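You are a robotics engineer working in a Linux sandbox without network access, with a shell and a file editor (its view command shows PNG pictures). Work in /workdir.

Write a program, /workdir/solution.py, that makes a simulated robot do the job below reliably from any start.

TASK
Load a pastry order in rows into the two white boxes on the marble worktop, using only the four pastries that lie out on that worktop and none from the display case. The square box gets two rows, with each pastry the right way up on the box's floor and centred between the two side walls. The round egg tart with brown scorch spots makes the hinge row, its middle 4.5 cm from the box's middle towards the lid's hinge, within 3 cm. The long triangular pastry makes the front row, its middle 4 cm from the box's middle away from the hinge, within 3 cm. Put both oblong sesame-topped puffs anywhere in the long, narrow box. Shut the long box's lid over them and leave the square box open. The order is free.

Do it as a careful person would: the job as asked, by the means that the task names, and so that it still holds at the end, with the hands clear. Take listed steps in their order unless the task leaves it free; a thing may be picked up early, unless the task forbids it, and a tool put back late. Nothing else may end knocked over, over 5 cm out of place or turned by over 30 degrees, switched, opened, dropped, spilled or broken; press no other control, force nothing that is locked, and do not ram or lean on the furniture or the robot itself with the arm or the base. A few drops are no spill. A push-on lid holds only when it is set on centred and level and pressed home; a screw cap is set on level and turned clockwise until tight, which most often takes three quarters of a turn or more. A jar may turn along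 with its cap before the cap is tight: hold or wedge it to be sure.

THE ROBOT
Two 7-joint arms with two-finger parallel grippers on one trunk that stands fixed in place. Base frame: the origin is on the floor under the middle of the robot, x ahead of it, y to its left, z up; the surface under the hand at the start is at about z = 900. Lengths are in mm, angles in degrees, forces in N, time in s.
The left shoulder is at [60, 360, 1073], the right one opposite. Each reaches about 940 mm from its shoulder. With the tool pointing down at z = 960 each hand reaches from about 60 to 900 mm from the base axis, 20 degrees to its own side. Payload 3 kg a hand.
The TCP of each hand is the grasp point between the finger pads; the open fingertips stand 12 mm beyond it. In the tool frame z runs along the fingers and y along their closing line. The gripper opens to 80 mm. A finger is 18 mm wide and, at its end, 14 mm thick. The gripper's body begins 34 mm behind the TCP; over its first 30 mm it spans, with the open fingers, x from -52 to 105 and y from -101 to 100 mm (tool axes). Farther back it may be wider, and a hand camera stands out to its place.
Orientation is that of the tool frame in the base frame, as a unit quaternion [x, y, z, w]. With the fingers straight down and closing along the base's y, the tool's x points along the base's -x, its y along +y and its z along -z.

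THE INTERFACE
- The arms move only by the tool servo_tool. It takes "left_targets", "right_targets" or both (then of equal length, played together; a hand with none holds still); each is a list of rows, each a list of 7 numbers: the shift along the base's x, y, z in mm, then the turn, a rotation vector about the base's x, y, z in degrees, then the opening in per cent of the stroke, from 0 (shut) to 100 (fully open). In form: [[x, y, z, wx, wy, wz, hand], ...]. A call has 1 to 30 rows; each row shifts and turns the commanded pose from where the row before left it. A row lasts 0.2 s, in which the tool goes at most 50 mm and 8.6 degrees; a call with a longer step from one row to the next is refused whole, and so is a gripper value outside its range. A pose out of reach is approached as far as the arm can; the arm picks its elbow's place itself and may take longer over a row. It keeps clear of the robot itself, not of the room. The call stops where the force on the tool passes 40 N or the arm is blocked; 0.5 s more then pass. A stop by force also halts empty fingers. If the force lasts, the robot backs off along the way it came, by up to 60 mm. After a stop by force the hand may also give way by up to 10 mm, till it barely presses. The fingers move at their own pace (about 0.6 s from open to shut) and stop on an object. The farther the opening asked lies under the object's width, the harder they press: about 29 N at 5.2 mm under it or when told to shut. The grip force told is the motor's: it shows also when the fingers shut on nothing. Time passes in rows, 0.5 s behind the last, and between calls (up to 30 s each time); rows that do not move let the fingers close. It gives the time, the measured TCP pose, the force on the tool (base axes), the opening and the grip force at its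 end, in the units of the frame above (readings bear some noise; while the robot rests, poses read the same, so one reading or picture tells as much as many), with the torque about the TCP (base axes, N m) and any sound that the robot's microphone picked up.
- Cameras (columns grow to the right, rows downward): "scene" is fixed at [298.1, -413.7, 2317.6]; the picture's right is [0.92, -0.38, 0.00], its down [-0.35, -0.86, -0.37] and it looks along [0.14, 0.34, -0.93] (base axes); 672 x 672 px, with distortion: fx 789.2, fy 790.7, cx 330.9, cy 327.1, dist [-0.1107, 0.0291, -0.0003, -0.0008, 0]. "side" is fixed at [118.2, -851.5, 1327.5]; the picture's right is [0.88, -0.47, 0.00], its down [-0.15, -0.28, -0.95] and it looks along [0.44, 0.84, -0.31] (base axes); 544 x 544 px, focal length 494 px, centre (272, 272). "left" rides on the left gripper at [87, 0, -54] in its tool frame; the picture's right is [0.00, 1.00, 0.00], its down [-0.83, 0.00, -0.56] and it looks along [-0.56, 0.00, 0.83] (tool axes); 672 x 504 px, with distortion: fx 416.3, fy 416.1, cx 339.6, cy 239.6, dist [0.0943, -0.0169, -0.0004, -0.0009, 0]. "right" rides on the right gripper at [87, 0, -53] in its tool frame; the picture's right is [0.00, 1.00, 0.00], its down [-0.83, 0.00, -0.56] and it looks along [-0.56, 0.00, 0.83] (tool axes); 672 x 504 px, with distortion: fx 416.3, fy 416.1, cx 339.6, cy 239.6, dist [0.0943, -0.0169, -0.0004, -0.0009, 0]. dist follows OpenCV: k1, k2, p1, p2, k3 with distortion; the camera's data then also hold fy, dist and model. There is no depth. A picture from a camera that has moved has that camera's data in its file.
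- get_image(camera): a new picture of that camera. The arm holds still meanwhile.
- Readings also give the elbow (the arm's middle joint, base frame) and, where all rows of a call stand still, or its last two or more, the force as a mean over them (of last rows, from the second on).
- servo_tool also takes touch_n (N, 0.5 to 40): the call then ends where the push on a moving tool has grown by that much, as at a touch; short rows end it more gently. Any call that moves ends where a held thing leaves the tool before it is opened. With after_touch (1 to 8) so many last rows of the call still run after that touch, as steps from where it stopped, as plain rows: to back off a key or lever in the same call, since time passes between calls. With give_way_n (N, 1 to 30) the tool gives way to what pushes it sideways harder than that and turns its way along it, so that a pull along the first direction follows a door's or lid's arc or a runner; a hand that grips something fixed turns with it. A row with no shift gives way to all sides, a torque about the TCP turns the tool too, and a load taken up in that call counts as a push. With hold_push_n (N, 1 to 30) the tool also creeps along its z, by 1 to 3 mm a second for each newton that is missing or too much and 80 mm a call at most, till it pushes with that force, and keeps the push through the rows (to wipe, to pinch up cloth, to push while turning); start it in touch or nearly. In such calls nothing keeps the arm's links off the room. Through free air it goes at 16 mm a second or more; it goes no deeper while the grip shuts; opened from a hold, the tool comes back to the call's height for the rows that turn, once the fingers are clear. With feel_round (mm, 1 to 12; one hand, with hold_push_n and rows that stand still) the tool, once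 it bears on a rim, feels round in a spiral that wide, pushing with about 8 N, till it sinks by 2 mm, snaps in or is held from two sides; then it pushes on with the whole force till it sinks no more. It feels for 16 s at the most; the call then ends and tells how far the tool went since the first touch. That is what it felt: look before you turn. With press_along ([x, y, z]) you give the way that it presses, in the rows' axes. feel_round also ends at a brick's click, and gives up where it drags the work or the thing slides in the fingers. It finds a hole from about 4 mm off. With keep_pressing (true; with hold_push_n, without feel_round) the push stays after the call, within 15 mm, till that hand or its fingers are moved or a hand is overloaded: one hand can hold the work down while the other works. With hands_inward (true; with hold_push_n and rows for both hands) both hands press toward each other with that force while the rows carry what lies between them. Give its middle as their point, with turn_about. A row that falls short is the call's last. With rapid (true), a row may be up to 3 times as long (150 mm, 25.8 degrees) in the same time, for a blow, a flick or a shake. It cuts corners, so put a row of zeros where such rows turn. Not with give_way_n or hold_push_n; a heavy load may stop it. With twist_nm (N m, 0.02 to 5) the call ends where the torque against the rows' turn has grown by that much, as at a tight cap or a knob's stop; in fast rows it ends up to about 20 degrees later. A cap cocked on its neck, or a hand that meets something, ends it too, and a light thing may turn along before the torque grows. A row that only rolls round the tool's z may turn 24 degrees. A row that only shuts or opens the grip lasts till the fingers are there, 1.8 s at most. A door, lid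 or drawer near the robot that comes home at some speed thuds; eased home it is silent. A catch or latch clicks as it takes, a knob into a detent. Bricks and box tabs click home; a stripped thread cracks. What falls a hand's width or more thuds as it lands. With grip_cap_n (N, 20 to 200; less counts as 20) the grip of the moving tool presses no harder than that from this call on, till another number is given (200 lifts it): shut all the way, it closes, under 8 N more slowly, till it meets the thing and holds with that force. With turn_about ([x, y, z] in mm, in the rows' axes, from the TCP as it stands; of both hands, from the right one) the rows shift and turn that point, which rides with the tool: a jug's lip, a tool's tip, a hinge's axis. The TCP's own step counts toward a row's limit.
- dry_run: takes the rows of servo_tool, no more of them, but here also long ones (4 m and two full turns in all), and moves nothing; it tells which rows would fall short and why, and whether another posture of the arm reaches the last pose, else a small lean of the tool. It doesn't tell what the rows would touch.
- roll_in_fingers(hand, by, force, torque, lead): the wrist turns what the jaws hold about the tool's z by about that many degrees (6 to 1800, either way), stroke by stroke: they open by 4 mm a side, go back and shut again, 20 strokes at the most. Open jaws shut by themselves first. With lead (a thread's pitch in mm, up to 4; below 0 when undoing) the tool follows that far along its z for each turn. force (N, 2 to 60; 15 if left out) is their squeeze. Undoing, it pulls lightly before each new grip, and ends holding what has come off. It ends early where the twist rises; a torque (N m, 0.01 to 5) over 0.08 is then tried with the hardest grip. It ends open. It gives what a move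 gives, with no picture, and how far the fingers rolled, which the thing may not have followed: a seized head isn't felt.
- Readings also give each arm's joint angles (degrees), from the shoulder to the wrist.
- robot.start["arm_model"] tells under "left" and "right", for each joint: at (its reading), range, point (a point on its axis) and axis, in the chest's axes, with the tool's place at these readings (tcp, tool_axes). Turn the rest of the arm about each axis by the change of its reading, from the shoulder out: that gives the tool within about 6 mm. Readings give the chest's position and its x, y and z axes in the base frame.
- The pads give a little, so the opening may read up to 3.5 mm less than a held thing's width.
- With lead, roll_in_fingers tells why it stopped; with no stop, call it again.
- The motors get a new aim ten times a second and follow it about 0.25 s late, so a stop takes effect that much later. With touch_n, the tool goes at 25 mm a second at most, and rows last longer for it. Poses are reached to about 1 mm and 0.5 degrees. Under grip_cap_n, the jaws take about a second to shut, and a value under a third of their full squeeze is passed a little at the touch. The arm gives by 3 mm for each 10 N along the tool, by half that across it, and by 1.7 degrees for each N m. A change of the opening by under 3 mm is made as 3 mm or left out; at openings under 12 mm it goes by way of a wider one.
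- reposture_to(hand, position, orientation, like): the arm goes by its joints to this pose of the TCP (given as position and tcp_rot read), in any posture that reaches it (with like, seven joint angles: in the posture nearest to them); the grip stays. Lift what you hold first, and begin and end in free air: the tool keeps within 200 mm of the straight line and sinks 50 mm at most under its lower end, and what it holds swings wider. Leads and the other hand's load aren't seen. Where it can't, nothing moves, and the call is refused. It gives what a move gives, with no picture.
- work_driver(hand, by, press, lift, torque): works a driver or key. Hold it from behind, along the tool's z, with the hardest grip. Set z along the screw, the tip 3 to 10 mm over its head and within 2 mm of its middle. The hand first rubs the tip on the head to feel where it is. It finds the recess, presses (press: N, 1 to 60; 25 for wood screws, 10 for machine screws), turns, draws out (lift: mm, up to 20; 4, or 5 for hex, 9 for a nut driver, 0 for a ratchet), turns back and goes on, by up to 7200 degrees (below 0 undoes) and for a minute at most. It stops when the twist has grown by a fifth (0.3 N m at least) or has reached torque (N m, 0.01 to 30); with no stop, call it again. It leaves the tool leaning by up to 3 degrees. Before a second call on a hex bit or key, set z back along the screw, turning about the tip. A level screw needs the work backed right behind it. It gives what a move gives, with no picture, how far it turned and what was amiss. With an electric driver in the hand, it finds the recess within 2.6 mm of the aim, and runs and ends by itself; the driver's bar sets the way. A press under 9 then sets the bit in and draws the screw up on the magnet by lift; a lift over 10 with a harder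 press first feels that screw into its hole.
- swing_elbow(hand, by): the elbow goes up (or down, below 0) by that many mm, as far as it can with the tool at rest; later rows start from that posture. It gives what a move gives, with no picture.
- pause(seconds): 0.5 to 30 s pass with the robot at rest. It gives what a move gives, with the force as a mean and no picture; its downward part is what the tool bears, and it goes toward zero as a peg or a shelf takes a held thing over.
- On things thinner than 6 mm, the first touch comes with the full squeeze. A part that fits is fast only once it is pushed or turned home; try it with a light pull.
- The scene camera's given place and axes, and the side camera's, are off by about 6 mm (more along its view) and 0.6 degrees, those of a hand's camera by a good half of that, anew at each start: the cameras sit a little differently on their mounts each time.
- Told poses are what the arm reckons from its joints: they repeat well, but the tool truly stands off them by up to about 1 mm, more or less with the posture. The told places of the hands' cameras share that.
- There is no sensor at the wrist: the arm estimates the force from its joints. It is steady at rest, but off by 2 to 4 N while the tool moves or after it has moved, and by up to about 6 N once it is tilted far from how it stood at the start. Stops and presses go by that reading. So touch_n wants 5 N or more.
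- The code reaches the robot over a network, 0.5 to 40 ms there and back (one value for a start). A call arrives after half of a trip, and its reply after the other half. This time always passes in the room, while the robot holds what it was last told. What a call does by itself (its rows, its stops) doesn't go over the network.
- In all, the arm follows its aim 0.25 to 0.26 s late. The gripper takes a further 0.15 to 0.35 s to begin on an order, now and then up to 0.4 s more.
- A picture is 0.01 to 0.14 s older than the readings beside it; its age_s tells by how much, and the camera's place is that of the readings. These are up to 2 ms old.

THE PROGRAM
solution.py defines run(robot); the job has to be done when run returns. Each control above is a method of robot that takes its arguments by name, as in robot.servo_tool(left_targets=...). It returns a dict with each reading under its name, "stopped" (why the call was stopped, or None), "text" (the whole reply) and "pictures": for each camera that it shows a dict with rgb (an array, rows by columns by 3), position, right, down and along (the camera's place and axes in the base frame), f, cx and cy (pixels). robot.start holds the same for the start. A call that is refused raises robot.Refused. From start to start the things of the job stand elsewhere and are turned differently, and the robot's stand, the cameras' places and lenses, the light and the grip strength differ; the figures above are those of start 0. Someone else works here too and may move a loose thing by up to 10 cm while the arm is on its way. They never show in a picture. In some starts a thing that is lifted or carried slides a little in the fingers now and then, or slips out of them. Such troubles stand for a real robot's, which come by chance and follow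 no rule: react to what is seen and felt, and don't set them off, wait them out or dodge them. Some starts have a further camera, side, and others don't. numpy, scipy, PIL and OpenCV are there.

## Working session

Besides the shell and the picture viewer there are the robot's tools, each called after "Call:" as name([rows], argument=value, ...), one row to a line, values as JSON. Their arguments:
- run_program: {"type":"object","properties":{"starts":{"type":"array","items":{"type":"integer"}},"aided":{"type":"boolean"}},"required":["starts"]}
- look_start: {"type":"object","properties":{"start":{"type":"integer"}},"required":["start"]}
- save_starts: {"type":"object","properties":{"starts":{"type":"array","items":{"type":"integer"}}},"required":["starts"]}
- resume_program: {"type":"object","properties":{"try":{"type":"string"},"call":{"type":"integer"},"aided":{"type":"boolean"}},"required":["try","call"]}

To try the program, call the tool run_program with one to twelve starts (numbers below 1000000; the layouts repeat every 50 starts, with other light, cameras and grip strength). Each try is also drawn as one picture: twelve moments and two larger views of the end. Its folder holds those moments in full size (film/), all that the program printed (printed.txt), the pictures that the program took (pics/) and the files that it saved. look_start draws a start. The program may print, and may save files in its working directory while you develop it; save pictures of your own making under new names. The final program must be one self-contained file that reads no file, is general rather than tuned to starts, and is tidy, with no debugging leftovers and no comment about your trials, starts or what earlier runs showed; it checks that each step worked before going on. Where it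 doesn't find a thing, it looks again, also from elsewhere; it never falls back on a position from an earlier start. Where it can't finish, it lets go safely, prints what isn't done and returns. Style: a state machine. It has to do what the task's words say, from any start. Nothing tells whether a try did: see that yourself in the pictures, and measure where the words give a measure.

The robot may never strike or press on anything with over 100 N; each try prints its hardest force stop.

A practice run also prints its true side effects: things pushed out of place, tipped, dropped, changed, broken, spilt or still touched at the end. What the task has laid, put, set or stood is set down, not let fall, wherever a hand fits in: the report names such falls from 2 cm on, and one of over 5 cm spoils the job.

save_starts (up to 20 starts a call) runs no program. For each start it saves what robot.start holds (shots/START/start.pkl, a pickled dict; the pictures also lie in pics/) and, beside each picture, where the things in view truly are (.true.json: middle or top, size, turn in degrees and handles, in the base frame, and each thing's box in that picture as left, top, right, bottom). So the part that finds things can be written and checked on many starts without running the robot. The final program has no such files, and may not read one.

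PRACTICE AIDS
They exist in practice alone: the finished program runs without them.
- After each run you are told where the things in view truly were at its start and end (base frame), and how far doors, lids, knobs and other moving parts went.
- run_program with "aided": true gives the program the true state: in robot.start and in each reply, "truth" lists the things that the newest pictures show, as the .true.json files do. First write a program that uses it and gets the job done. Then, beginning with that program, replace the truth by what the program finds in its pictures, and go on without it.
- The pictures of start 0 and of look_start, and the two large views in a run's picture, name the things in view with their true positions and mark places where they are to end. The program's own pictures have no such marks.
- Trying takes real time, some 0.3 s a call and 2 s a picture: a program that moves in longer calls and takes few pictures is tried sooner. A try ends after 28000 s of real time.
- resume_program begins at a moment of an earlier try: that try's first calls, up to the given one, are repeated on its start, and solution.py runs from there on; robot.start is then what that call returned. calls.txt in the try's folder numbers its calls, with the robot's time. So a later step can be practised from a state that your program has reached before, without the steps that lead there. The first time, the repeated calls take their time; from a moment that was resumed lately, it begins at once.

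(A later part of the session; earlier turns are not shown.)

```bash
cd /workdir; cat src/a_base.py src/b_view.py src/c_box.py
```

```text
"""Load a pastry order into two boxes and shut the long one.

Lengths are in mm, angles in degrees, forces in N; places are in the robot's base frame.
"""
import itertools
import math
from collections import Counter
from contextlib import suppress
from dataclasses import dataclass
from enum import Enum, auto
from functools import cache, cached_property

import cv2
import numpy as np
from scipy.sparse.csgraph import dijkstra
from scipy.spatial import KDTree
from scipy.spatial.transform import Rotation

HANDS = ("left", "right")
TABLE, FLOOR = 900.0, 4.0
UP = np.array([0.0, 0.0, 1.0])


class Trouble(Exception):
    """A step did not work out."""


# ---------------------------------------------------------------- geometry

def heading(yaw):
    return np.array([math.cos(math.radians(yaw)), math.sin(math.radians(yaw)), 0.0])


def bearing(vector):
    return math.degrees(math.atan2(vector[1], vector[0]))


def wrap(angle, period=360.0):
    return (angle + period / 2) % period - period / 2


def norm(vectors):
    return np.linalg.norm(vectors, axis=-1)


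def spin(axis, angles):
    """Rotation matrices about a unit axis, one for each angle."""
    x, y, z = axis
    k = np.array([[0, -z, y], [z, 0, -x], [-y, x, 0]], float)
    a = np.radians(angles)[..., None, None]
    return np.eye(3) + np.sin(a) * k + (1 - np.cos(a)) * (k @ k)


def placed(points, places):
    """Points of a thing that stands on the worktop, for each of its places (x, y, yaw)."""
    places = np.asarray(places, float)
    origin = places[..., None, :3] * [1, 1, 0] + TABLE * UP
    return points @ spin(UP, -places[..., 2]) + origin


def level_grid(low, high, pitch, z):
    """Rows of points between two corners, at a height over the worktop."""
    xs, ys = np.meshgrid(np.arange(low[0], high[0], pitch), np.arange(low[1], high[1], pitch))
    return np.dstack([xs, ys, np.full(xs.shape, TABLE + z)])


def dotted(corners, spacing):
    """Evenly spaced points along a polyline, and its direction at each of them."""
    points, directions = [], []
    corners = np.asarray(corners, float)
    for a, b in zip(corners, corners[1:]):
        count = max(1, round(norm(b - a) / spacing))
        points += [a + (b - a) * (i + 0.5) / count for i in range(count)]
        directions += [(b - a) / norm(b - a)] * count
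    return np.array(points), np.array(directions)


def best_of(score, rows):
    """The parameter row that a score rates highest."""
    return rows[np.concatenate([score(rows[i:i + 400]) for i in range(0, len(rows), 400)]).argmax()]


def climb(score, start, steps, levels):
    """Local maximum of a score that rates many parameter rows at once, by ever finer steps."""
    best, steps = np.array(start, float), np.array(steps, float)
    moves = np.array(list(itertools.product((0, -1, 1), repeat=len(best))))
    for _ in range(levels):
        for _ in range(12):
            values = score(best + moves * steps)
            winner = int(values.argmax())
            best = best + moves[winner] * steps
            if winner == 0:
                break
        steps /= 2
    return best, float(values[winner])


def cheapest_path(costs, passable):
    """The nodes of the cheapest path from node 0 to node 1, if any. Legs are tested only as they are needed."""
    passable = cache(passable)
    for _ in range(1200):
        totals, after = dijkstra(costs, indices=1, return_predecessors=True)
        if totals[0] == np.inf:
            break
        path = [0]
        while path[-1] != 1:
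            path.append(after[path[-1]])
        blocked = next((leg for leg in sorted(zip(path, path[1:]), key=min) if not passable(*leg)), None)
        if not blocked:
            return path
        costs[blocked] = costs[blocked[::-1]] = np.inf
    return []


# ---------------------------------------------------------------- pictures

# Outline of one dark finger pad as the hand's camera sees it (tool frame, jaws fully open).
PAD = np.array([(9, -49.8, 8.7), (9, -39.0, 8.3), (0, -39.5, 9.4), (-4, -39.4, 8.2),
                (-9, -40.7, 5.3), (-6, -39.5, -1.8), (-9, -40.8, -6.5), (-9, -49.3, -6.7),
                (9, -49.0, -7.0), (9, -50.1, -6.7), (9, -49.8, 8.7)])


def sample(image, pixels):
    """Bilinear readings of an image; zero outside it."""
    flat = pixels.reshape(-1, 2)
    grid = np.zeros((-(-len(flat) // 512) * 512, 2), np.float32)
    grid[:len(flat)] = flat
    values = cv2.remap(image, grid.reshape(-1, 512, 2), None, cv2.INTER_LINEAR)
    return values.reshape(len(grid), -1)[:len(flat)].reshape(pixels.shape[:-1] + image.shape[2:])


def soften(image, blur):
    return cv2.GaussianBlur(image, (0, 0), blur)


def disc(radius):
    return cv2.getStructuringElement(cv2.MORPH_ELLIPSE, (2 * radius + 1,) * 2)


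def outlines(mask):
    return cv2.findContours(mask, cv2.RETR_EXTERNAL, cv2.CHAIN_APPROX_NONE)[0]


class View:
    """A picture from a hand's camera, with the pose and opening that the hand had.

    The mount tells how the camera sits off its told place: a shift, then a small turn about the TCP.
    """

    def __init__(self, picture, tcp, axes, gap, mount):
        self.rgb = picture["rgb"]
        self.tcp, self.axes, self.gap, self.mount = tcp, axes, gap, mount
        self.told_eye = np.array(picture["position"], float)
        self.told_frame = np.array([picture["right"], picture["down"], picture["along"]], float)
        self.focal = np.array([picture["f"], picture.get("fy", picture["f"])], float)
        self.centre = np.array([picture["cx"], picture["cy"]], float)
        self.dist = np.array(picture.get("dist", [0] * 5), float)
        self.shade = np.log(self.rgb.astype(np.float32).mean(2) + 12)
        self.slopes = {}

    @property
    def eye(self):
        shift, turn = self.mount @ self.axes.T
        return self.told_eye + shift + np.cross(turn, self.told_eye - self.tcp)

    @property
    def frame(self):
        return self.told_frame + np.cross(self.axes @ self.mount[1], self.told_frame)

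    def pixel(self, points):
        x, y, depth = np.moveaxis((points - self.eye) @ self.frame.T, -1, 0)
        depth = np.maximum(depth, 1e-3)
        x, y = x / depth, y / depth
        k1, k2, p1, p2, k3 = self.dist
        r = np.minimum(x * x + y * y, 2.0)
        gain = 1 + r * (k1 + r * (k2 + r * k3)) + np.clip(2 * (p1 * y + p2 * x), -0.1, 0.1)
        return np.stack([x * gain + p2 * r, y * gain + p1 * r], -1) * self.focal + self.centre

    def rays(self, pixels):
        flat = (np.asarray(pixels, float).reshape(-1, 1, 2) - self.centre) / self.focal
        return cv2.undistortPoints(flat, np.eye(3), self.dist)[:, 0] @ self.frame[:2] + self.frame[2]

    def ground(self, pixels, z):
        """Where the pixels' rays meet the level z."""
        rays = self.rays(pixels)
        return self.eye + rays * ((z - self.eye[2]) / np.minimum(rays[:, 2], -1e-3))[:, None]

    @cached_property
    def free(self):
        """Mask of the pixels that show the room: neither a finger nor the picture's border."""
        free = np.zeros(self.shade.shape, np.uint8)
        free[3:-3, 3:-3] = 1
        for side, slab in itertools.product((-1, 1), (((-1, 16, 11), (-1, 16, -9)), ((3, 16, -6), (16, 28, -26)))):
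            corners = [(x, side * (self.gap / 2 + y), z) for *ys, z in slab for y in ys for x in (-11, 11)]
            outline = self.pixel(np.array(corners) @ self.axes.T + self.tcp)
            cv2.fillConvexPoly(free, cv2.convexHull(outline.astype(np.int32)), 0)
        return free

    @cached_property
    def tint(self):
        """Log red, green and blue, each relative to the grey of the worktop."""
        log = np.log(soften(self.rgb.astype(np.float32), 0.8) + 12)
        grey = (np.ptp(log, axis=2) < 0.45) & (self.free > 0)
        return np.moveaxis(log - (np.median(log[grey], axis=0) if grey.any() else np.median(log)), -1, 0)

    @cached_property
    def red(self):
        red, green, blue = self.tint
        return ((red - green > 0.45) & (green - blue < 0.22 * (red - blue))).astype(np.uint8)

    @cached_property
    def dark(self):
        """Mask of the larger dark or brown things."""
        red, green, blue = self.tint
        mask = (((green < -1.0) | (red - blue > 0.45)) & (self.baked == 0)).astype(np.uint8)
        return cv2.morphologyEx(cv2.morphologyEx(mask, cv2.MORPH_OPEN, disc(3)), cv2.MORPH_CLOSE, disc(20))

    @cached_property
    def pale(self):
        """Mask of where white card may be: well away from all that is dark or red."""
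        return 1 - cv2.dilate(self.dark | self.red, disc(4))

    @cached_property
    def baked(self):
        """Mask of pastry: golden patches, grown into their paler and browner rims but not into warm shadows."""
        red, green, blue = self.tint
        warmth, rim = red - blue, int(np.clip(7000 / max(self.eye[2] - TABLE, 1), 12, 70))
        plain = np.float32(warmth < 0.75)
        glow = cv2.blur(warmth * plain, (2 * rim,) * 2) / (cv2.blur(plain, (2 * rim,) * 2) + 0.02)
        warm = (warmth > 0.35 + np.clip(np.minimum(2 * glow - 0.1, 0.1 - 0.8 * red), 0, 0.45)) & (self.red == 0) & self.free
        mask = (green - blue > 0.7) & (green > -1.0) & warm
        mask = cv2.morphologyEx(cv2.morphologyEx(mask, cv2.MORPH_CLOSE, disc(3)), cv2.MORPH_OPEN, disc(3))
        for _ in range(rim):
            mask |= cv2.dilate(mask, disc(1)) & warm
        mask = cv2.morphologyEx(mask, cv2.MORPH_CLOSE, disc(2))
        return cv2.drawContours(mask, outlines(mask), -1, 1, -1)

    def shows(self, mask, points):
        return sample(mask, np.round(self.pixel(points))) > 0

    def detail(self, blur):
        """The pastry's outline and the pattern on it at this scale, less its shading."""
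        red, _, blue = self.tint
        mask = cv2.morphologyEx(soften(np.clip((red - blue - 0.25) / 0.35, 0, 1), 1.5), cv2.MORPH_CLOSE, np.ones((25, 25)))
        fine, broad = (soften(self.shade * mask, b) / (soften(mask, b) + 1e-4) for b in (blur, 3 * blur))
        return np.tanh((fine - broad) / 0.08) * mask + 1.7 * blur * (soften(mask, blur) - soften(mask, 3 * blur))

    def slope(self, blur):
        """Gradient of the log brightness, scaled so that a step reads as its height."""
        if blur not in self.slopes:
            soft = soften(self.shade, blur)
            self.slopes[blur] = np.dstack(np.gradient(soft)[::-1]) * np.float32(2.5 * math.hypot(blur, 1))
        return self.slopes[blur]

    def edge(self, points, directions, blur):
        """The points' pixels, and the step in brightness across and along their lines."""
        pixels = self.pixel(points)
        way = self.pixel(points + directions * 0.2) - pixels
        way /= norm(way)[..., None] + 1e-9
        slope = sample(self.slope(blur), pixels)
        return pixels, slope[..., 0] * way[..., 1] - slope[..., 1] * way[..., 0], (slope * way).sum(-1)


def camera_shift(views):
    """How far the camera sits off its told place, from where the finger pads appear."""
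    def score(shifts, blur):
        total = 0
        for view in views:
            points, ways = dotted(PAD + [0, 40 - view.gap / 2, 0], blur)
            points = np.vstack([points, points * [1, -1, 1]]) - shifts[:, None]
            ways = np.vstack([ways, ways * [-1, 1, -1]])
            _, across, _ = view.edge(points @ view.axes.T + view.tcp, ways @ view.axes.T, blur)
            total = total + np.tanh(across / 1.2).mean(1) / len(views)
        return total

    grid = np.array(list(itertools.product(np.arange(-14, 14.1, 2), repeat=3)))
    start, _ = climb(lambda s: score(s, 4.0), best_of(lambda s: score(s, 4.0), grid), [1] * 3, 2)
    return climb(lambda s: score(s, 1.0), start, [0.5] * 3, 4)[0]


def camera_turn(views):
    """The camera's turn on its mount, in radians, with which the views agree on the marble's veins."""
    spots = np.array([view.ground(view.centre, TABLE)[0] for view in views])
    grid = level_grid(spots.min(0) - 350, spots.max(0) + 350, 5, 0).reshape(-1, 3)
    masks = [view.shows(cv2.erode(view.free, disc(12)), grid) & (norm(grid - view.eye) < 900) for view in views]

    def score(turns, images):
        total, energy = np.zeros((len(turns), len(grid))), 1e-6
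        for view, seen, image in zip(views, masks, images):
            veins = sample(image, view.pixel(grid[seen] - np.cross((turns @ view.axes.T)[:, None], grid[seen] - view.tcp)))
            total[:, seen] += veins
            energy = energy + (veins ** 2).sum(1)
        return (total ** 2).sum(1) / energy

    turn = np.zeros(3)
    for blur in (4.0, 1.5):
        images = [np.tanh((soften(view.shade, blur) - soften(view.shade, 3 * blur)) / 0.02) for view in views]
        turn, _ = climb(lambda turns: score(turns, images), turn, [blur / 1150] * 3, 2)
    return turn


# ---------------------------------------------------------------- boxes

class Box:
    """A card box with a hinged lid. In its own frame x runs along the hinge and y towards it."""

    def __init__(self, name, length, depth, height, lid):
        self.name, self.lid = name, lid
        self.half_length, self.half_depth, self.height = length / 2, depth / 2, height
        self.hinge = np.array([0, depth / 2, height + 1.0])
        self.place = None

    def at(self, x, y, z=0.0):
        return placed(np.array([[x, y, z]], float), self.place)[0]

    def forward(self, distance):
        """The place that lies so far from the box's own towards its front."""
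        return np.r_[self.at(0, -distance)[:2], self.place[2]]

    def local(self, points, place=None):
        x, y, yaw = self.place if place is None else place
        return (points - np.array([x, y, TABLE])) @ spin(UP, yaw)

    def panels(self, lid):
        """The four walls, the lid and its tuck flap, each as a corner and two sides."""
        x, y = np.array([self.half_length, 0, 0]), np.array([0, self.half_depth, 0])
        feet = [-x - y, x - y, x + y, y - x, -x - y]
        walls = [(a, b - a, UP * self.height) for a, b in zip(feet, feet[1:])]
        out, inward = np.array([[0, -1, 0], [0, 0, -1]]) @ spin((1, 0, 0), lid)
        wide, narrow, depth = x + [4, 0, 0], x - [5, 0, 0], 2 * self.half_depth
        return walls + [(self.hinge - wide, 2 * wide, out * (depth + 4.5)),
                        (self.hinge - narrow + out * (depth - 3), 2 * narrow, inward * 20)]

    def skin(self, panels):
        """Points all over the panels, closer together along their edges."""
        points = []
        for corner, a, b in panels:
            points += [dotted([corner, corner + b, corner + a + b, corner + a], 6)[0], corner + b, corner + a + b]
            points += list(dotted([corner, corner + a], 12)[0][:, None] + dotted([0 * b, b], 12)[0])
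        return placed(np.vstack(points), self.place)

    def covers(self, points, margin):
        """Which of the points lie over the box's floor, widened by a margin."""
        return (abs(self.local(points)[..., :2]) < np.add([self.half_length, self.half_depth], margin)).all(-1)

    def hides(self, points, eye, place=None, lid=None):
        """Which of the points the box hides from the eye."""
        points, eye = self.local(points, place), self.local(eye, place)
        rays, hidden = eye - points, np.zeros(len(points), bool)
        for corner, a, b in self.panels(self.lid if lid is None else lid):
            normal = np.cross(a, b)
            t = (corner - points) @ normal / (rays @ normal + 1e-9)
            hit = points + rays * t[:, None] - corner
            inside = (abs(hit @ a / (a @ a) - 0.5) < 0.5) & (abs(hit @ b / (b @ b) - 0.5) < 0.5)
            hidden |= inside & (t * norm(rays) > 3) & (t < 1)
        return hidden

    def wire(self, lid, spacing):
        """Points on the box's edges, their directions, and how surely each shows in a picture."""
        lines = []
        for i, (o, a, b) in enumerate(self.panels(lid)):
            lines += [([o, o + b, o + a + b, o + a], 1.0)] if i > 3 else [([o + b, o + a + b], 1.0), ([o + a, o, o + b], 0.3)]
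        parts = [(*dotted(line, spacing), weight) for line, weight in lines]
        return (np.vstack([p for p, _, _ in parts]), np.vstack([d for _, d, _ in parts]),
                np.concatenate([[w] * len(p) for p, _, w in parts]))

    def rater(self, views, place, lid, blur, others):
        """A function that tells, from 0 to 1, how well places near this one match the views."""
        points, ways, weights = self.wire(lid, 5 + 2 * blur)
        world = placed(points, place)
        masks, count = [], 0.04 * len(views) * weights.sum()
        for view in views:
            seen = view.shows(view.free, world) & ~view.shows(view.baked, world)
            for hidden in [self.hides(world, view.eye, place, lid)] + [o.hides(world, view.eye) for o in others]:
                seen &= ~hidden
            count += weights[seen].sum()
            masks.append(seen & view.shows(view.pale, world))

        def rate(places):
            total = np.zeros(len(places))
            for view, seen in zip(views, masks):
                if seen.any():
                    _, across, along = view.edge(placed(points[seen], places), ways[seen] @ spin(UP, -places[:, 2]), blur)
                    total += edge_worth(across, along) @ weights[seen]
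            return total / count
        return rate

    def fit(self, views, near, others=(), blurs=(4.0, 2.0, 0.8), pull=0.0):
        """The best matching place near a given one, which may pull on it, and its rating."""
        place = near
        for blur in blurs:
            rate = self.rater(views, place, self.lid, blur, others)
            place, rating = climb(lambda places: rate(places) - pull * norm((places - near) * [1, 1, 2]) ** 2,
                                  place, np.array([0.8, 0.8, 0.4]) * blur, 3)
        return place, rating

    def raised_lid(self, views, others):
        """The angle at which the edges of the open lid match the views best."""
        return max(range(60, 118, 2), key=lambda lid: self.rater(views, self.place, lid, 2.0, others)(self.place[None])[0])

    def lowered_lid(self, views):
        """The angle at which the views agree on the lid's print, or None if they do not show it."""
        prints = []
        for view in views:
            red, _, blue = view.tint
            prints.append((soften(red - blue, 6) - soften(red - blue, 18)) * view.free)
        shares = np.array(list(itertools.product(np.linspace(0.03, 0.97, 50), repeat=2)))
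        matches = []
        for angle in range(-6, 70):
            corner, *sides = self.panels(angle)[4]
            points = placed(corner + shares @ sides, self.place)
            seen = [sample(image, view.pixel(points)) for image, view in zip(prints, views)]
            matches.append((np.mean([a @ b / (norm(a) * norm(b) + 1) for a, b in itertools.combinations(seen, 2)]), angle))
        match, angle = max(matches)
        return max(angle, 0) if match > 0.4 else None

    def search(self, views, low, high, others=(), pitch=3.0):
        """The best matching place between two corners of the worktop, and its rating."""
        rim = level_grid(low, high, pitch, self.height)
        slopes = [np.array(view.edge(rim, heading(0), 1.5)[1:], np.float32) for view in views]
        crosses = [np.array(view.edge(rim, heading(90), 1.5)[1:], np.float32) for view in views]
        seen = [view.shows(view.free & view.pale, rim) for view in views]
        count = np.sum([view.shows(view.free, rim) for view in views], axis=0, dtype=np.float32) + 0.7

        def lines(yaw, half_length, half_apart):
            cos, sin, _ = heading(yaw).astype(np.float32)
            worth = sum(edge_worth(*(a * cos + b * sin)) * s for a, b, s in zip(slopes, crosses, seen)) / count
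            size = math.ceil(math.hypot(half_length, half_apart) / pitch) + 2
            u, v = np.moveaxis((np.dstack(np.meshgrid(*[np.arange(-size, size + 1)] * 2)) * pitch) @ [[cos, -sin], [sin, cos]], -1, 0)
            kernel = np.float32((abs(u) < half_length) * np.exp(-((abs(v) - half_apart) / 3.5) ** 2))
            return [cv2.filter2D(worth, -1, kernel * half / kernel.sum()) for half in (v > 0, v < 0)]

        peaks = []
        for yaw in range(0, 180, 4):
            sides = lines(yaw, self.half_length, self.half_depth) + lines(yaw + 90, self.half_depth, self.half_length)
            match = np.sqrt(np.maximum(sides, 0)).sum(0)
            rows, columns = np.nonzero((match == cv2.dilate(match, np.ones((9, 9)))) & (match > 0.6 * match.max()))
            peaks += [(match[r, c], *rim[r, c, :2], yaw) for r, c in zip(rows, columns)]
        starts = []
        for _, *place in sorted(peaks, reverse=True)[:300]:
            if len(starts) < 10 and all(math.dist(place[:2], s[:2]) > 12 or abs(wrap(place[2] - s[2], 180)) > 9 for s in starts):
                starts.append(place)
        fits = [self.fit(views, np.add(s, [0, 0, turn]), others, (2.0, 0.8)) for s in starts for turn in (0, 180)]
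        return max(fits, key=lambda fit: fit[1], default=(None, 0.0))


def floor_at(place, boxes):
    """The level on which a thing at this place lies."""
    return TABLE + FLOOR * any(box.covers(np.r_[place[:2], TABLE], 0) for box in boxes)


def edge_worth(across, along):
    """From 0 to 1: how much a change in brightness looks like an edge along the expected line."""
    step = np.maximum(abs(across) - 1.5 * abs(along) - 0.01, 0)
    return step / (step + 0.08)
```

```bash
cd /workdir; cat src/d_pastry.py src/e_arm.py
```

```text
# ---------------------------------------------------------------- pastries

class Shape:
    """A kind of pastry: a rounded polygon from above, drawn in by some mm at each height."""

    SPAN, SCALE = 130, 3

    def __init__(self, name, corners, rounding, profile, symmetry):
        self.name, self.corners, self.rounding, self.symmetry = name, corners, rounding, symmetry
        self.levels, self.insets = np.array(profile, float).T
        core = np.zeros((2 * self.SPAN * self.SCALE,) * 2, np.uint8)
        cv2.fillPoly(core, [np.round(np.add(corners, self.SPAN) * self.SCALE).astype(np.int32)], 1)
        inside, outside = (cv2.distanceTransform(m, cv2.DIST_L2, cv2.DIST_MASK_PRECISE) for m in (core, 1 - core))
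        self.nearness = self.SPAN + rounding + (np.maximum(inside - 1, 0) - outside) / self.SCALE
        rim = outlines((self.nearness > self.SPAN).astype(np.uint8))[0]
        self.outline = rim[::3 * self.SCALE, 0] / self.SCALE - self.SPAN
        self.girth = norm(self.outline - np.roll(self.outline, 1, axis=0)).sum()
        self.size = np.array([*np.ptp(self.outline, axis=0), self.levels[-1]])
        self.skin = np.vstack([np.c_[ring, np.full(len(ring), z)] for z, inset in profile for ring in
                               [outlines((self.nearness > self.SPAN + inset).astype(np.uint8))[0][::7 * self.SCALE, 0]
                                / self.SCALE - self.SPAN]])

    @cached_property
    def upturned(self):
        """The shape of the same pastry when it lies on its top."""
        profile = np.c_[self.size[2] + 1 - self.levels, self.insets][::-1]
        return Shape(self.name, np.multiply(self.corners, [-1, 1]), self.rounding, profile, self.symmetry)

    def beyond(self, points):
        """How far points (x, y) in the pastry's frame lie outside its outline."""
        return self.SPAN - sample(self.nearness, (points + self.SPAN) * self.SCALE)

    def distance(self, points):
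        """Roughly how far points (x, y, z) in the pastry's frame lie outside it."""
        z, half = points[..., 2], self.size[2] / 2
        return np.maximum(self.beyond(points[..., :2]) + np.interp(z, self.levels, self.insets), abs(z - half) - half)

    def misses(self, eye, rays, origins, axes):
        """By how much each ray passes the pastry, for each of its poses; below 0 it goes through."""
        eyes, rays = (eye - origins)[:, None] @ axes, rays @ axes
        reach = (self.levels - eyes[..., 2:]) / np.minimum(rays[..., 2:], -1e-3)
        points = eyes[..., None, :2] + rays[..., None, :2] * reach[..., None]
        return (self.beyond(points) + self.insets).min(-1)


SESAME = Shape("sesame puff", [(-28, -7), (28, -7), (28, 7), (-28, 7)], 16.8,
               [(3, 1.8), (9, 0), (15, 0), (21, 0.4), (26, 3), (30, 7.5), (34, 13.5), (38, 20)], 180)
TART = Shape("egg tart", [(0, 0)], 36.2, [(3, 13), (18, 4.5), (22, 0.5), (26, 0), (29, 2), (31, 4)], 15)
TRIANGLE = Shape("triangular pastry", [(-72, -31), (0, -33.5), (73, -31.5), (12, 19), (-2, 31.5), (-7, 32), (-19, 21)], 5.2,
                 [(3, 0.5), (8, 0), (13, 0), (18, 3), (23, 6), (28, 11), (32, 17), (36, 26)], 360)


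class Silhouette:
    """The outline of a golden patch in a view, as rays, less the parts where something covers it."""

    def __init__(self, view, contour, boxes, level=TABLE + 18):
        pixels = contour[::max(1, len(contour) // 90), 0].astype(float)
        spots = view.ground(pixels, level)
        runs = (np.roll(spots, 2, axis=0) - np.roll(spots, -2, axis=0)) / 4
        clear = np.ones(len(pixels), bool)
        for step in ((4, 0), (-4, 0), (0, 4), (0, -4)):
            clear &= sample(view.free, pixels + step) > 0
            for box in boxes:
                clear &= ~box.hides(view.ground(pixels + step, level), view.eye)
        self.eye, self.spots, self.lengths = view.eye, spots, norm(runs[clear])
        self.rays = spots[clear] - view.eye
        # The far side is only the horizon of the pastry's top, so it tells less about its place.
        outward = spots[clear] - spots.mean(0)
        slant = np.maximum((outward * self.rays).sum(1) / (norm(outward) * (view.eye[2] - level) + 1), 0)
        self.blur = 1.3 + 1.5 * norm(spots.mean(0) - view.eye) / view.focal[0] + 1.5 * np.minimum(slant, 3)
        normals = np.cross(runs[clear], UP)[:, :2]
        self.weight = normals.T / ((self.lengths + 0.01) * self.blur ** 4) @ normals + 1e-3 * np.eye(2)
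        self.floor = floor_at(spots.mean(0), boxes)
        self.area = cv2.contourArea(spots[:, :2].astype(np.float32))

    def rate(self, shape, origins, axes, slack=1.0):
        """For each pose, the share of the shape's outline that this one follows."""
        miss, blur = shape.misses(self.eye, self.rays, origins, axes), self.blur * slack
        worth = 1.5 * np.exp(-(miss / blur) ** 2 / 2) - np.where(miss > 3 * blur, 0.15 * (miss < 30), 0.5)
        return worth @ self.lengths / shape.girth

    def fit(self, shape, near=None, within=np.inf):
        """The place (x, y, yaw) on the worktop at which the shape matches best, and its rating."""
        def rate(places, slack):
            return self.rate(shape, places * [1, 1, 0] + self.floor * UP, spin(UP, places[:, 2]), slack)

        spots = level_grid(self.spots.min(0), self.spots.max(0), 9, 0).reshape(-1, 3) * [1, 1, 0]
        if near is not None:
            spots = spots[norm((spots - near)[:, :2]) < within]
        if len(spots) == 0 or len(self.rays) < 10:
            return None, 0.0
        seeds = spots + np.arange(0, shape.symmetry, 15)[:, None, None] * UP
        starts = [best_of(lambda p: rate(p, 3), np.vstack(seeds[i:i + 4])) for i in range(0, len(seeds), 4)]
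        place, _ = max((climb(lambda p: rate(p, 2), start, [3, 3, 5], 2) for start in [*starts, near] if start is not None),
                       key=lambda fit: fit[1])
        return climb(lambda p: rate(p, 1), place, [1, 1, 1.5], 4)


def silhouettes(view, boxes):
    found = [Silhouette(view, contour, boxes) for contour in outlines(view.baked) if len(contour) > 40]
    return [s for s in found if 700 < s.area < 25000 and np.ptp(s.spots, axis=0).max() < 320]


class Pastry:
    """A pastry of some shape; its form is that shape either way up."""

    def __init__(self, shape, place):
        self.shape = self.form = shape
        self.failures, self.oversize = [], 0
        self.expect(place)

    def expect(self, place):
        self.place, self.weight = place, np.zeros((2, 2))

    def see(self, place, weight):
        """Take in a sighting; earlier ones still count if they agree with it."""
        shift = (place - self.place)[:2]
        self.weight = weight + 0.7 * self.weight * (norm(shift) < 8)
        turn = 0 if self.shape is TART else wrap(place[2] - self.place[2], self.shape.symmetry)
        self.place = self.place + np.r_[np.linalg.solve(self.weight, weight @ shift), turn]

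    @property
    def misturned(self):
        """Whether it lies on its top although it has to be packed the right way up."""
        return self.form is not self.shape and self.shape is not SESAME

    @property
    def foot(self):
        return np.r_[self.place[:2], TABLE]

    @property
    def skin(self):
        return placed(self.form.skin, self.place)


def find_pastries(views, boxes, wanted):
    """The wanted pastries that the views agree on; views agree only on what lies on the worktop."""
    sightings = [(shape, *s.fit(shape), s.weight) for view in views for s in silhouettes(view, boxes)
                 for shape in dict.fromkeys(wanted)]
    sightings = sorted((s for s in sightings if s[2] > 0.3), key=lambda s: s[2])
    rated = []
    for shape, place, rating, _ in sightings:
        same = [(p, r, w) for s, p, r, w in sightings if s is shape and math.dist(p[:2], place[:2]) < 15]
        if rating > (0.5 if len(same) > 1 else 0.7):
            pastry = Pastry(shape, place)
            for other, _, weight in same:
                pastry.see(other, weight)
            rated.append((rating + sum(r ** 3 for _, r, _ in same), pastry))
    found, wanted = [], list(wanted)
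    for _, pastry in sorted(rated, key=lambda r: -r[0]):
        if pastry.shape in wanted and all(norm((p.skin - pastry.foot)[:, :2]).min() > 15
                                          and norm(p.foot - pastry.foot) > 35 for p in found):
            wanted.remove(pastry.shape)
            found.append(pastry)
    return found


# ---------------------------------------------------------------- arms

# A pose is (x, y, z, yaw, pitch, roll). With the last three at 0 the fingers point down and the
# camera is on the robot's side; yaw is not wrapped, so it also tells which way the wrist is wound.
OPEN, TOUCH, BRISK, GENTLE = 80.0, 7.0, 90.0, 35.0
CAMERA, GAZE = np.array([87.0, 0.0, -54.0]), np.array([-0.56, 0.0, 0.83])
# Blocks as (x0, x1, y0, y1, z0, z1) in the tool frame, mirrored in y; the fingers' y counts from the pad.
FINGER_BLOCKS = np.array([(-9, 9, 0, 15, -7, 11), (-10, 10, 4, 21, -16, -6), (-10, 10, 10, 26, -36, -15)], float)
HAND_BLOCKS = np.array([(-17, 17, -102, 102, -60, -34), (-23, 23, -102, 102, -108, -55), (-52, 0, -17, 17, -84, -44),
                        (-44, 44, -30, 30, -160, -108)], float)
HAND_RODS = (((93, 0, -63), (92, 0, -63), 20), ((20, 0, -96), (85, 0, -68), 8), ((0, 0, -140), (0, 0, -260), 46))


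def tool_axes(poses):
    poses = np.asarray(poses, float)
    return spin(UP, poses[..., 3]) @ np.diag([-1.0, 1, -1]) @ spin((0, 1, 0), poses[..., 4]) @ spin((1, 0, 0), poses[..., 5])


def shifted(pose, shift):
    return pose + np.r_[shift, 0, 0, 0]


def at_height(pose, z):
    return np.r_[pose[:2], z, pose[3:]]


def between(poses, step, turn):
    """The poses, with more put in so that none is more than a step or a turn from the next."""
    dense = [poses[0]]
    for a, b in zip(poses, poses[1:]):
        count = max(1, math.ceil(max(norm((b - a)[:3]) / step, abs(b - a)[3:].sum() / turn)))
        dense += list(np.linspace(a, b, count + 1)[1:])
    return np.array(dense)


def rod_distance(points, a, b):
    offset, rod = points - a, b - a
    share = np.clip((offset * rod).sum(-1) / (rod * rod).sum(-1), 0, 1)
    return norm(offset - share[..., None] * rod)


def eased(stopped):
    """Whether a move was stopped because the grip eased; only a look tells whether the load has gone."""
    return "left the tool" in (stopped or "")


class Arm:
    """One arm: its kinematics and bulk, its moves and its camera."""

    def __init__(self, robot, hand):
        self.robot, self.hand, self.side = robot, hand, 1 if hand == "left" else -1
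        model, chest = robot.start["arm_model"][hand], np.array(robot.start["chest axes"])
        origin = np.array(robot.start["chest position"])
        self.rest, self.limits = np.array(model["at"]), np.array(model["range"])
        self.pivots, self.axles = np.array(model["point"]) @ chest + origin, np.array(model["axis"]) @ chest
        self.axles /= norm(self.axles)[:, None]
        self.rest_tcp = np.array(model["tcp"]) @ chest + origin
        self.rest_axes = Rotation.from_matrix((np.array(model["tool_axes"]) @ chest).T).as_matrix()
        self.shoulder = self.pivots[0]
        self.rods = HAND_RODS + (((0, 0, -130), (0, 64 * self.side, -130), 32),)
        self.mount = np.zeros((2, 3))
        self.note(robot.start)
        self.aim, self.asked = self.pose, min(self.gap, OPEN)

    def winding(self, pose):
        """By how many half turns the pose has the wrist wound from the middle of its range."""
        return (pose[3] - bearing(pose[:3] - self.shoulder) - self.side * self.limits[6].mean()) / 180

    def wound(self, pose):
        """The pose with its yaw taken into the range that the wrist can turn through."""
        return pose - np.array([0, 0, 0, 360, 0, 0]) * round(self.winding(pose) / 2)

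    def lookout(self, angle, from_behind=False):
        """A pose high over the worktop, so many degrees outward from straight ahead of the shoulder."""
        radius, rise, turn, pitch = (640, 430, 180, 20) if from_behind else (410, 460, 0, 13)
        spot = self.shoulder + radius * heading(self.side * angle)
        return self.wound(np.r_[spot[:2], TABLE + rise, self.side * angle + turn, pitch, 0])

    def chain(self, joints):
        turn, shift = np.tile(np.eye(3), (len(joints), 1, 1)), np.zeros((len(joints), 3))
        pivots, axles = [], []
        for j, (pivot, axle) in enumerate(zip(self.pivots, self.axles)):
            pivots.append(turn @ pivot + shift)
            axles.append(turn @ axle)
            turn = turn @ spin(axle, joints[:, j] - self.rest[j])
            shift = pivots[-1] - turn @ pivot
        return turn @ self.rest_tcp + shift, turn @ self.rest_axes, np.stack(pivots, 1), np.stack(axles, 1)

    def solve(self, poses):
        """Joint angles with the elbow up for each pose, and whether they reach it with room to spare."""
        out = poses[:, :3] - self.shoulder
        azimuth, goal = np.degrees(np.arctan2(out[:, 1], out[:, 0])), tool_axes(poses)
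        joints = np.tile([0.0, 20, 0, 95, 0, 100, 0], (len(poses), 1))
        joints[:, 0], joints[:, 6] = -self.side * azimuth, self.side * (poses[:, 3] - azimuth)
        for _ in range(14):
            tcp, axes, pivots, axles = self.chain(joints)
            error = np.hstack([(poses[:, :3] - tcp) / 300, np.cross(axes, goal, axis=1).sum(2) / 2])
            effect = np.dstack([np.cross(axles, tcp[:, None] - pivots) / 300, axles])
            effect[:, 2] = 0
            step = (effect @ np.linalg.solve(effect.transpose(0, 2, 1) @ effect + 1e-3 * np.eye(6), error[..., None]))[..., 0]
            joints += np.degrees(step / np.maximum(1, abs(step).max(1, keepdims=True) / 0.5))
        spare = np.minimum(joints - self.limits[:, 0], self.limits[:, 1] - joints).min(1)
        return joints, (norm(error) < 0.003) & (spare > 4) & (joints[:, 3] > 40)

    def clearance(self, poses, gap, obstacles, load=None):
        """Least distance of the hand, wrist, forearm and load from the obstacle points, for each pose."""
        joints, reached = self.solve(poses)
        _, axes, pivots, axles = self.chain(joints)
        blocks = np.vstack([FINGER_BLOCKS + np.array([0, 0, 1, 1, 0, 0]) * gap / 2, HAND_BLOCKS]).astype(np.float32)
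        corners = np.array([[(x, side * y, z) for side in (-1, 1) for x, y, z in itertools.product(*block.reshape(3, 2))]
                            for block in blocks])
        room = np.full(len(poses), -99.0)
        for i in np.flatnonzero(reached):
            tcp, up = poses[i, :3], axes[i, 2]
            points = obstacles - tcp
            points = (points[(points[:, 2] > -60) & (norm(points[:, :2]) < 150 + np.maximum(points[:, 2], 0))] @ axes[i]).astype(np.float32)
            tips, *others = tcp[2] - TABLE + np.r_[(corners @ up).min(1), np.dot(HAND_RODS[0][0], up) - HAND_RODS[0][2]]
            least = min(4 * tips + 10, *others)  # The fingertips alone may skim the worktop.
            if len(points):
                x, y, z = points[:, :1], abs(points[:, 1:2]), points[:, 2:]
                over = [np.maximum(blocks[:, 2 * k] - v, v - blocks[:, 2 * k + 1]) for k, v in enumerate((x, y, z))]
                deepest = np.maximum.reduce(over).min()
                least = min(least, deepest if deepest < 0 else np.sqrt(sum(np.maximum(o, 0) ** 2 for o in over).min()))
                wrist, back = (pivots[i, 5] - tcp) @ axes[i], axles[i, 4] @ axes[i]
                back = back * np.sign(axles[i, 4] @ (pivots[i, 3] - pivots[i, 5]))
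                aside = self.side * np.cross(wrist, UP) / norm(wrist[:2])
                rods = self.rods + (() if points[:, 2].min() > -110 else (
                    (wrist * UP, wrist, 52), (wrist, wrist + 80 * aside, 59),
                    (wrist + 88 * aside, wrist + 80 * aside + 150 * back, 48),
                    (wrist + 45 * aside + 180 * back, wrist + 300 * back, 62)))
                for a, b, radius in rods:
                    least = min(least, rod_distance(points, np.float32(a), np.float32(b)).min() - radius)
                if load is not None:
                    least = min(least, load.distance(points))
            room[i] = min(least, 30)
        return room

    def note(self, reply):
        self.gap, self.squeeze = reply[self.hand + "_finger_gap"], reply[self.hand + "_grasp_force"]
        self.support = reply[self.hand + "_ft_force"][2]
        self.tcp = np.array(reply[self.hand + "_position"], float)
        self.axes = Rotation.from_quat(reply[self.hand + "_tcp_rot"]).as_matrix()
        yaw, pitch, roll = Rotation.from_matrix(self.axes @ np.diag([-1.0, 1, -1])).as_euler("ZYX", degrees=True)
        about = bearing(self.tcp - self.shoulder) + self.side * reply[self.hand + "_joint angles"][6]
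        self.pose = np.r_[self.tcp, about + wrap(yaw - about), pitch, -roll]

    def servo(self, rows, **options):
        rows = [[*map(float, row), float(self.asked / OPEN * 100)] for row in rows]
        reply = self.robot.servo_tool(**{self.hand + "_targets": rows}, **options)
        self.note(reply)
        return reply["stopped"]

    def follow(self, goal, speed, touch=None):
        """Go straight to a pose. Gives the reason if a force stopped the hand on the way."""
        for _ in range(8):
            poses = between([self.aim, goal], speed * 0.2, min(8.0, speed / 15))
            axes = Rotation.from_matrix(tool_axes(poses))
            rows = np.hstack([np.diff(poses[:, :3], axis=0), (axes[1:] * axes[:-1].inv()).as_rotvec(degrees=True)])
            calls = (self.servo(rows[i:i + 30], **({"touch_n": touch} if touch else {})) for i in range(0, len(rows), 30))
            stopped = next(filter(None, calls), None)
            off = self.pose - goal
            self.aim = self.pose if stopped or norm(off[:3]) > 2 or norm(off[3:]) > 1.5 else goal
            if not eased(stopped):
                break
        return stopped

    def go(self, goal, speed):
        stopped = self.follow(goal, speed)
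        if not stopped and self.aim is not goal:
            stopped = self.follow(goal, speed / 2)
        if stopped or norm(self.pose - goal) > 6:
            raise Trouble(f"the {self.hand} hand did not get there: {stopped or 'out of reach'}")

    def lower(self, goal, speed, touch=TOUCH):
        """Go to a pose, stopping at a touch. Tells whether the hand got there."""
        self.follow(goal, speed, touch)
        return norm(self.tcp - goal[:3]) < 4

    def wedge(self, gap):
        """Rise, set the jaws to a gap and ease them down the pastry's sides. Tells whether they got back down.

        This presses soft food much less than closing the jaws on it does.
        """
        z = self.aim[2]
        self.go(shifted(self.aim, 27 * UP), GENTLE)
        self.jaws(gap)
        self.asked += 1.0  # Too small a change to move the jaws; it keeps them from clamping once they touch.
        free = self.support
        for _ in range(25):
            if self.tcp[2] < z + 0.8 or self.aim[2] < z - 3 or self.support - free > 15:
                break
            self.step_down(min(2.5, self.tcp[2] - z))
        self.wait(0.5)
        return self.tcp[2] < z + 3.5

    def bear_down(self, force, depth):
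        """Go down in tiny steps till the fingertips bear on something with a force. Tells whether they do."""
        readings = []
        for _ in range(round(depth / 0.7)):
            self.step_down(0.7)
            readings.append(self.support)
            if self.support - np.percentile(readings, 40) > force:
                self.wait(0.6)
                if self.support - np.percentile(readings, 40) > force:
                    return True
        return False

    def step_down(self, step):
        stopped = self.servo([(0, 0, -step, 0, 0, 0)])
        self.aim = self.pose if stopped else shifted(self.aim, -step * UP)

    def swing(self, *poses):
        """Go through poses in free air by the joints, which keeps the elbow up."""
        for pose, joints in zip(poses, self.solve(np.array(poses))[0]):
            for _ in range(4):
                reply = self.robot.reposture_to(hand=self.hand, position=pose[:3].tolist(), like=joints.tolist(),
                                                orientation=Rotation.from_matrix(tool_axes(pose)).as_quat().tolist())
                self.note(reply)
                if not eased(reply["stopped"]):
                    break
            self.aim = self.pose
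            if norm(self.pose - pose) > 15:
                raise Trouble(f"the {self.hand} arm was held up")
        self.wait(0.6)
        self.aim = self.pose

    def jaws(self, gap, settle=1.0):
        if gap != self.asked:
            self.asked = gap
            self.servo([np.zeros(6)])
            self.wait(settle)

    def wait(self, seconds):
        self.note(self.robot.pause(seconds=seconds))

    def pinch(self):
        """The force between the jaws, as a mean of the noisy readings."""
        total = self.squeeze
        for _ in range(4):
            self.wait(0.5)
            total += self.squeeze
        return total / 5

    def holds(self):
        return self.squeeze > 0.9 or self.pinch() > 0.33

    def look(self):
        picture = self.robot.get_image(camera=self.hand)["pictures"][self.hand]
        return View(picture, self.tcp, self.axes, self.gap, self.mount)

    def pan(self, poses):
        """Views from poses high over the worktop; the hand then goes back to rest."""
        views = []
        for pose in poses:
            self.swing(pose)
            views.append(self.look())
        self.swing(self.lookout(45))
        return views
```

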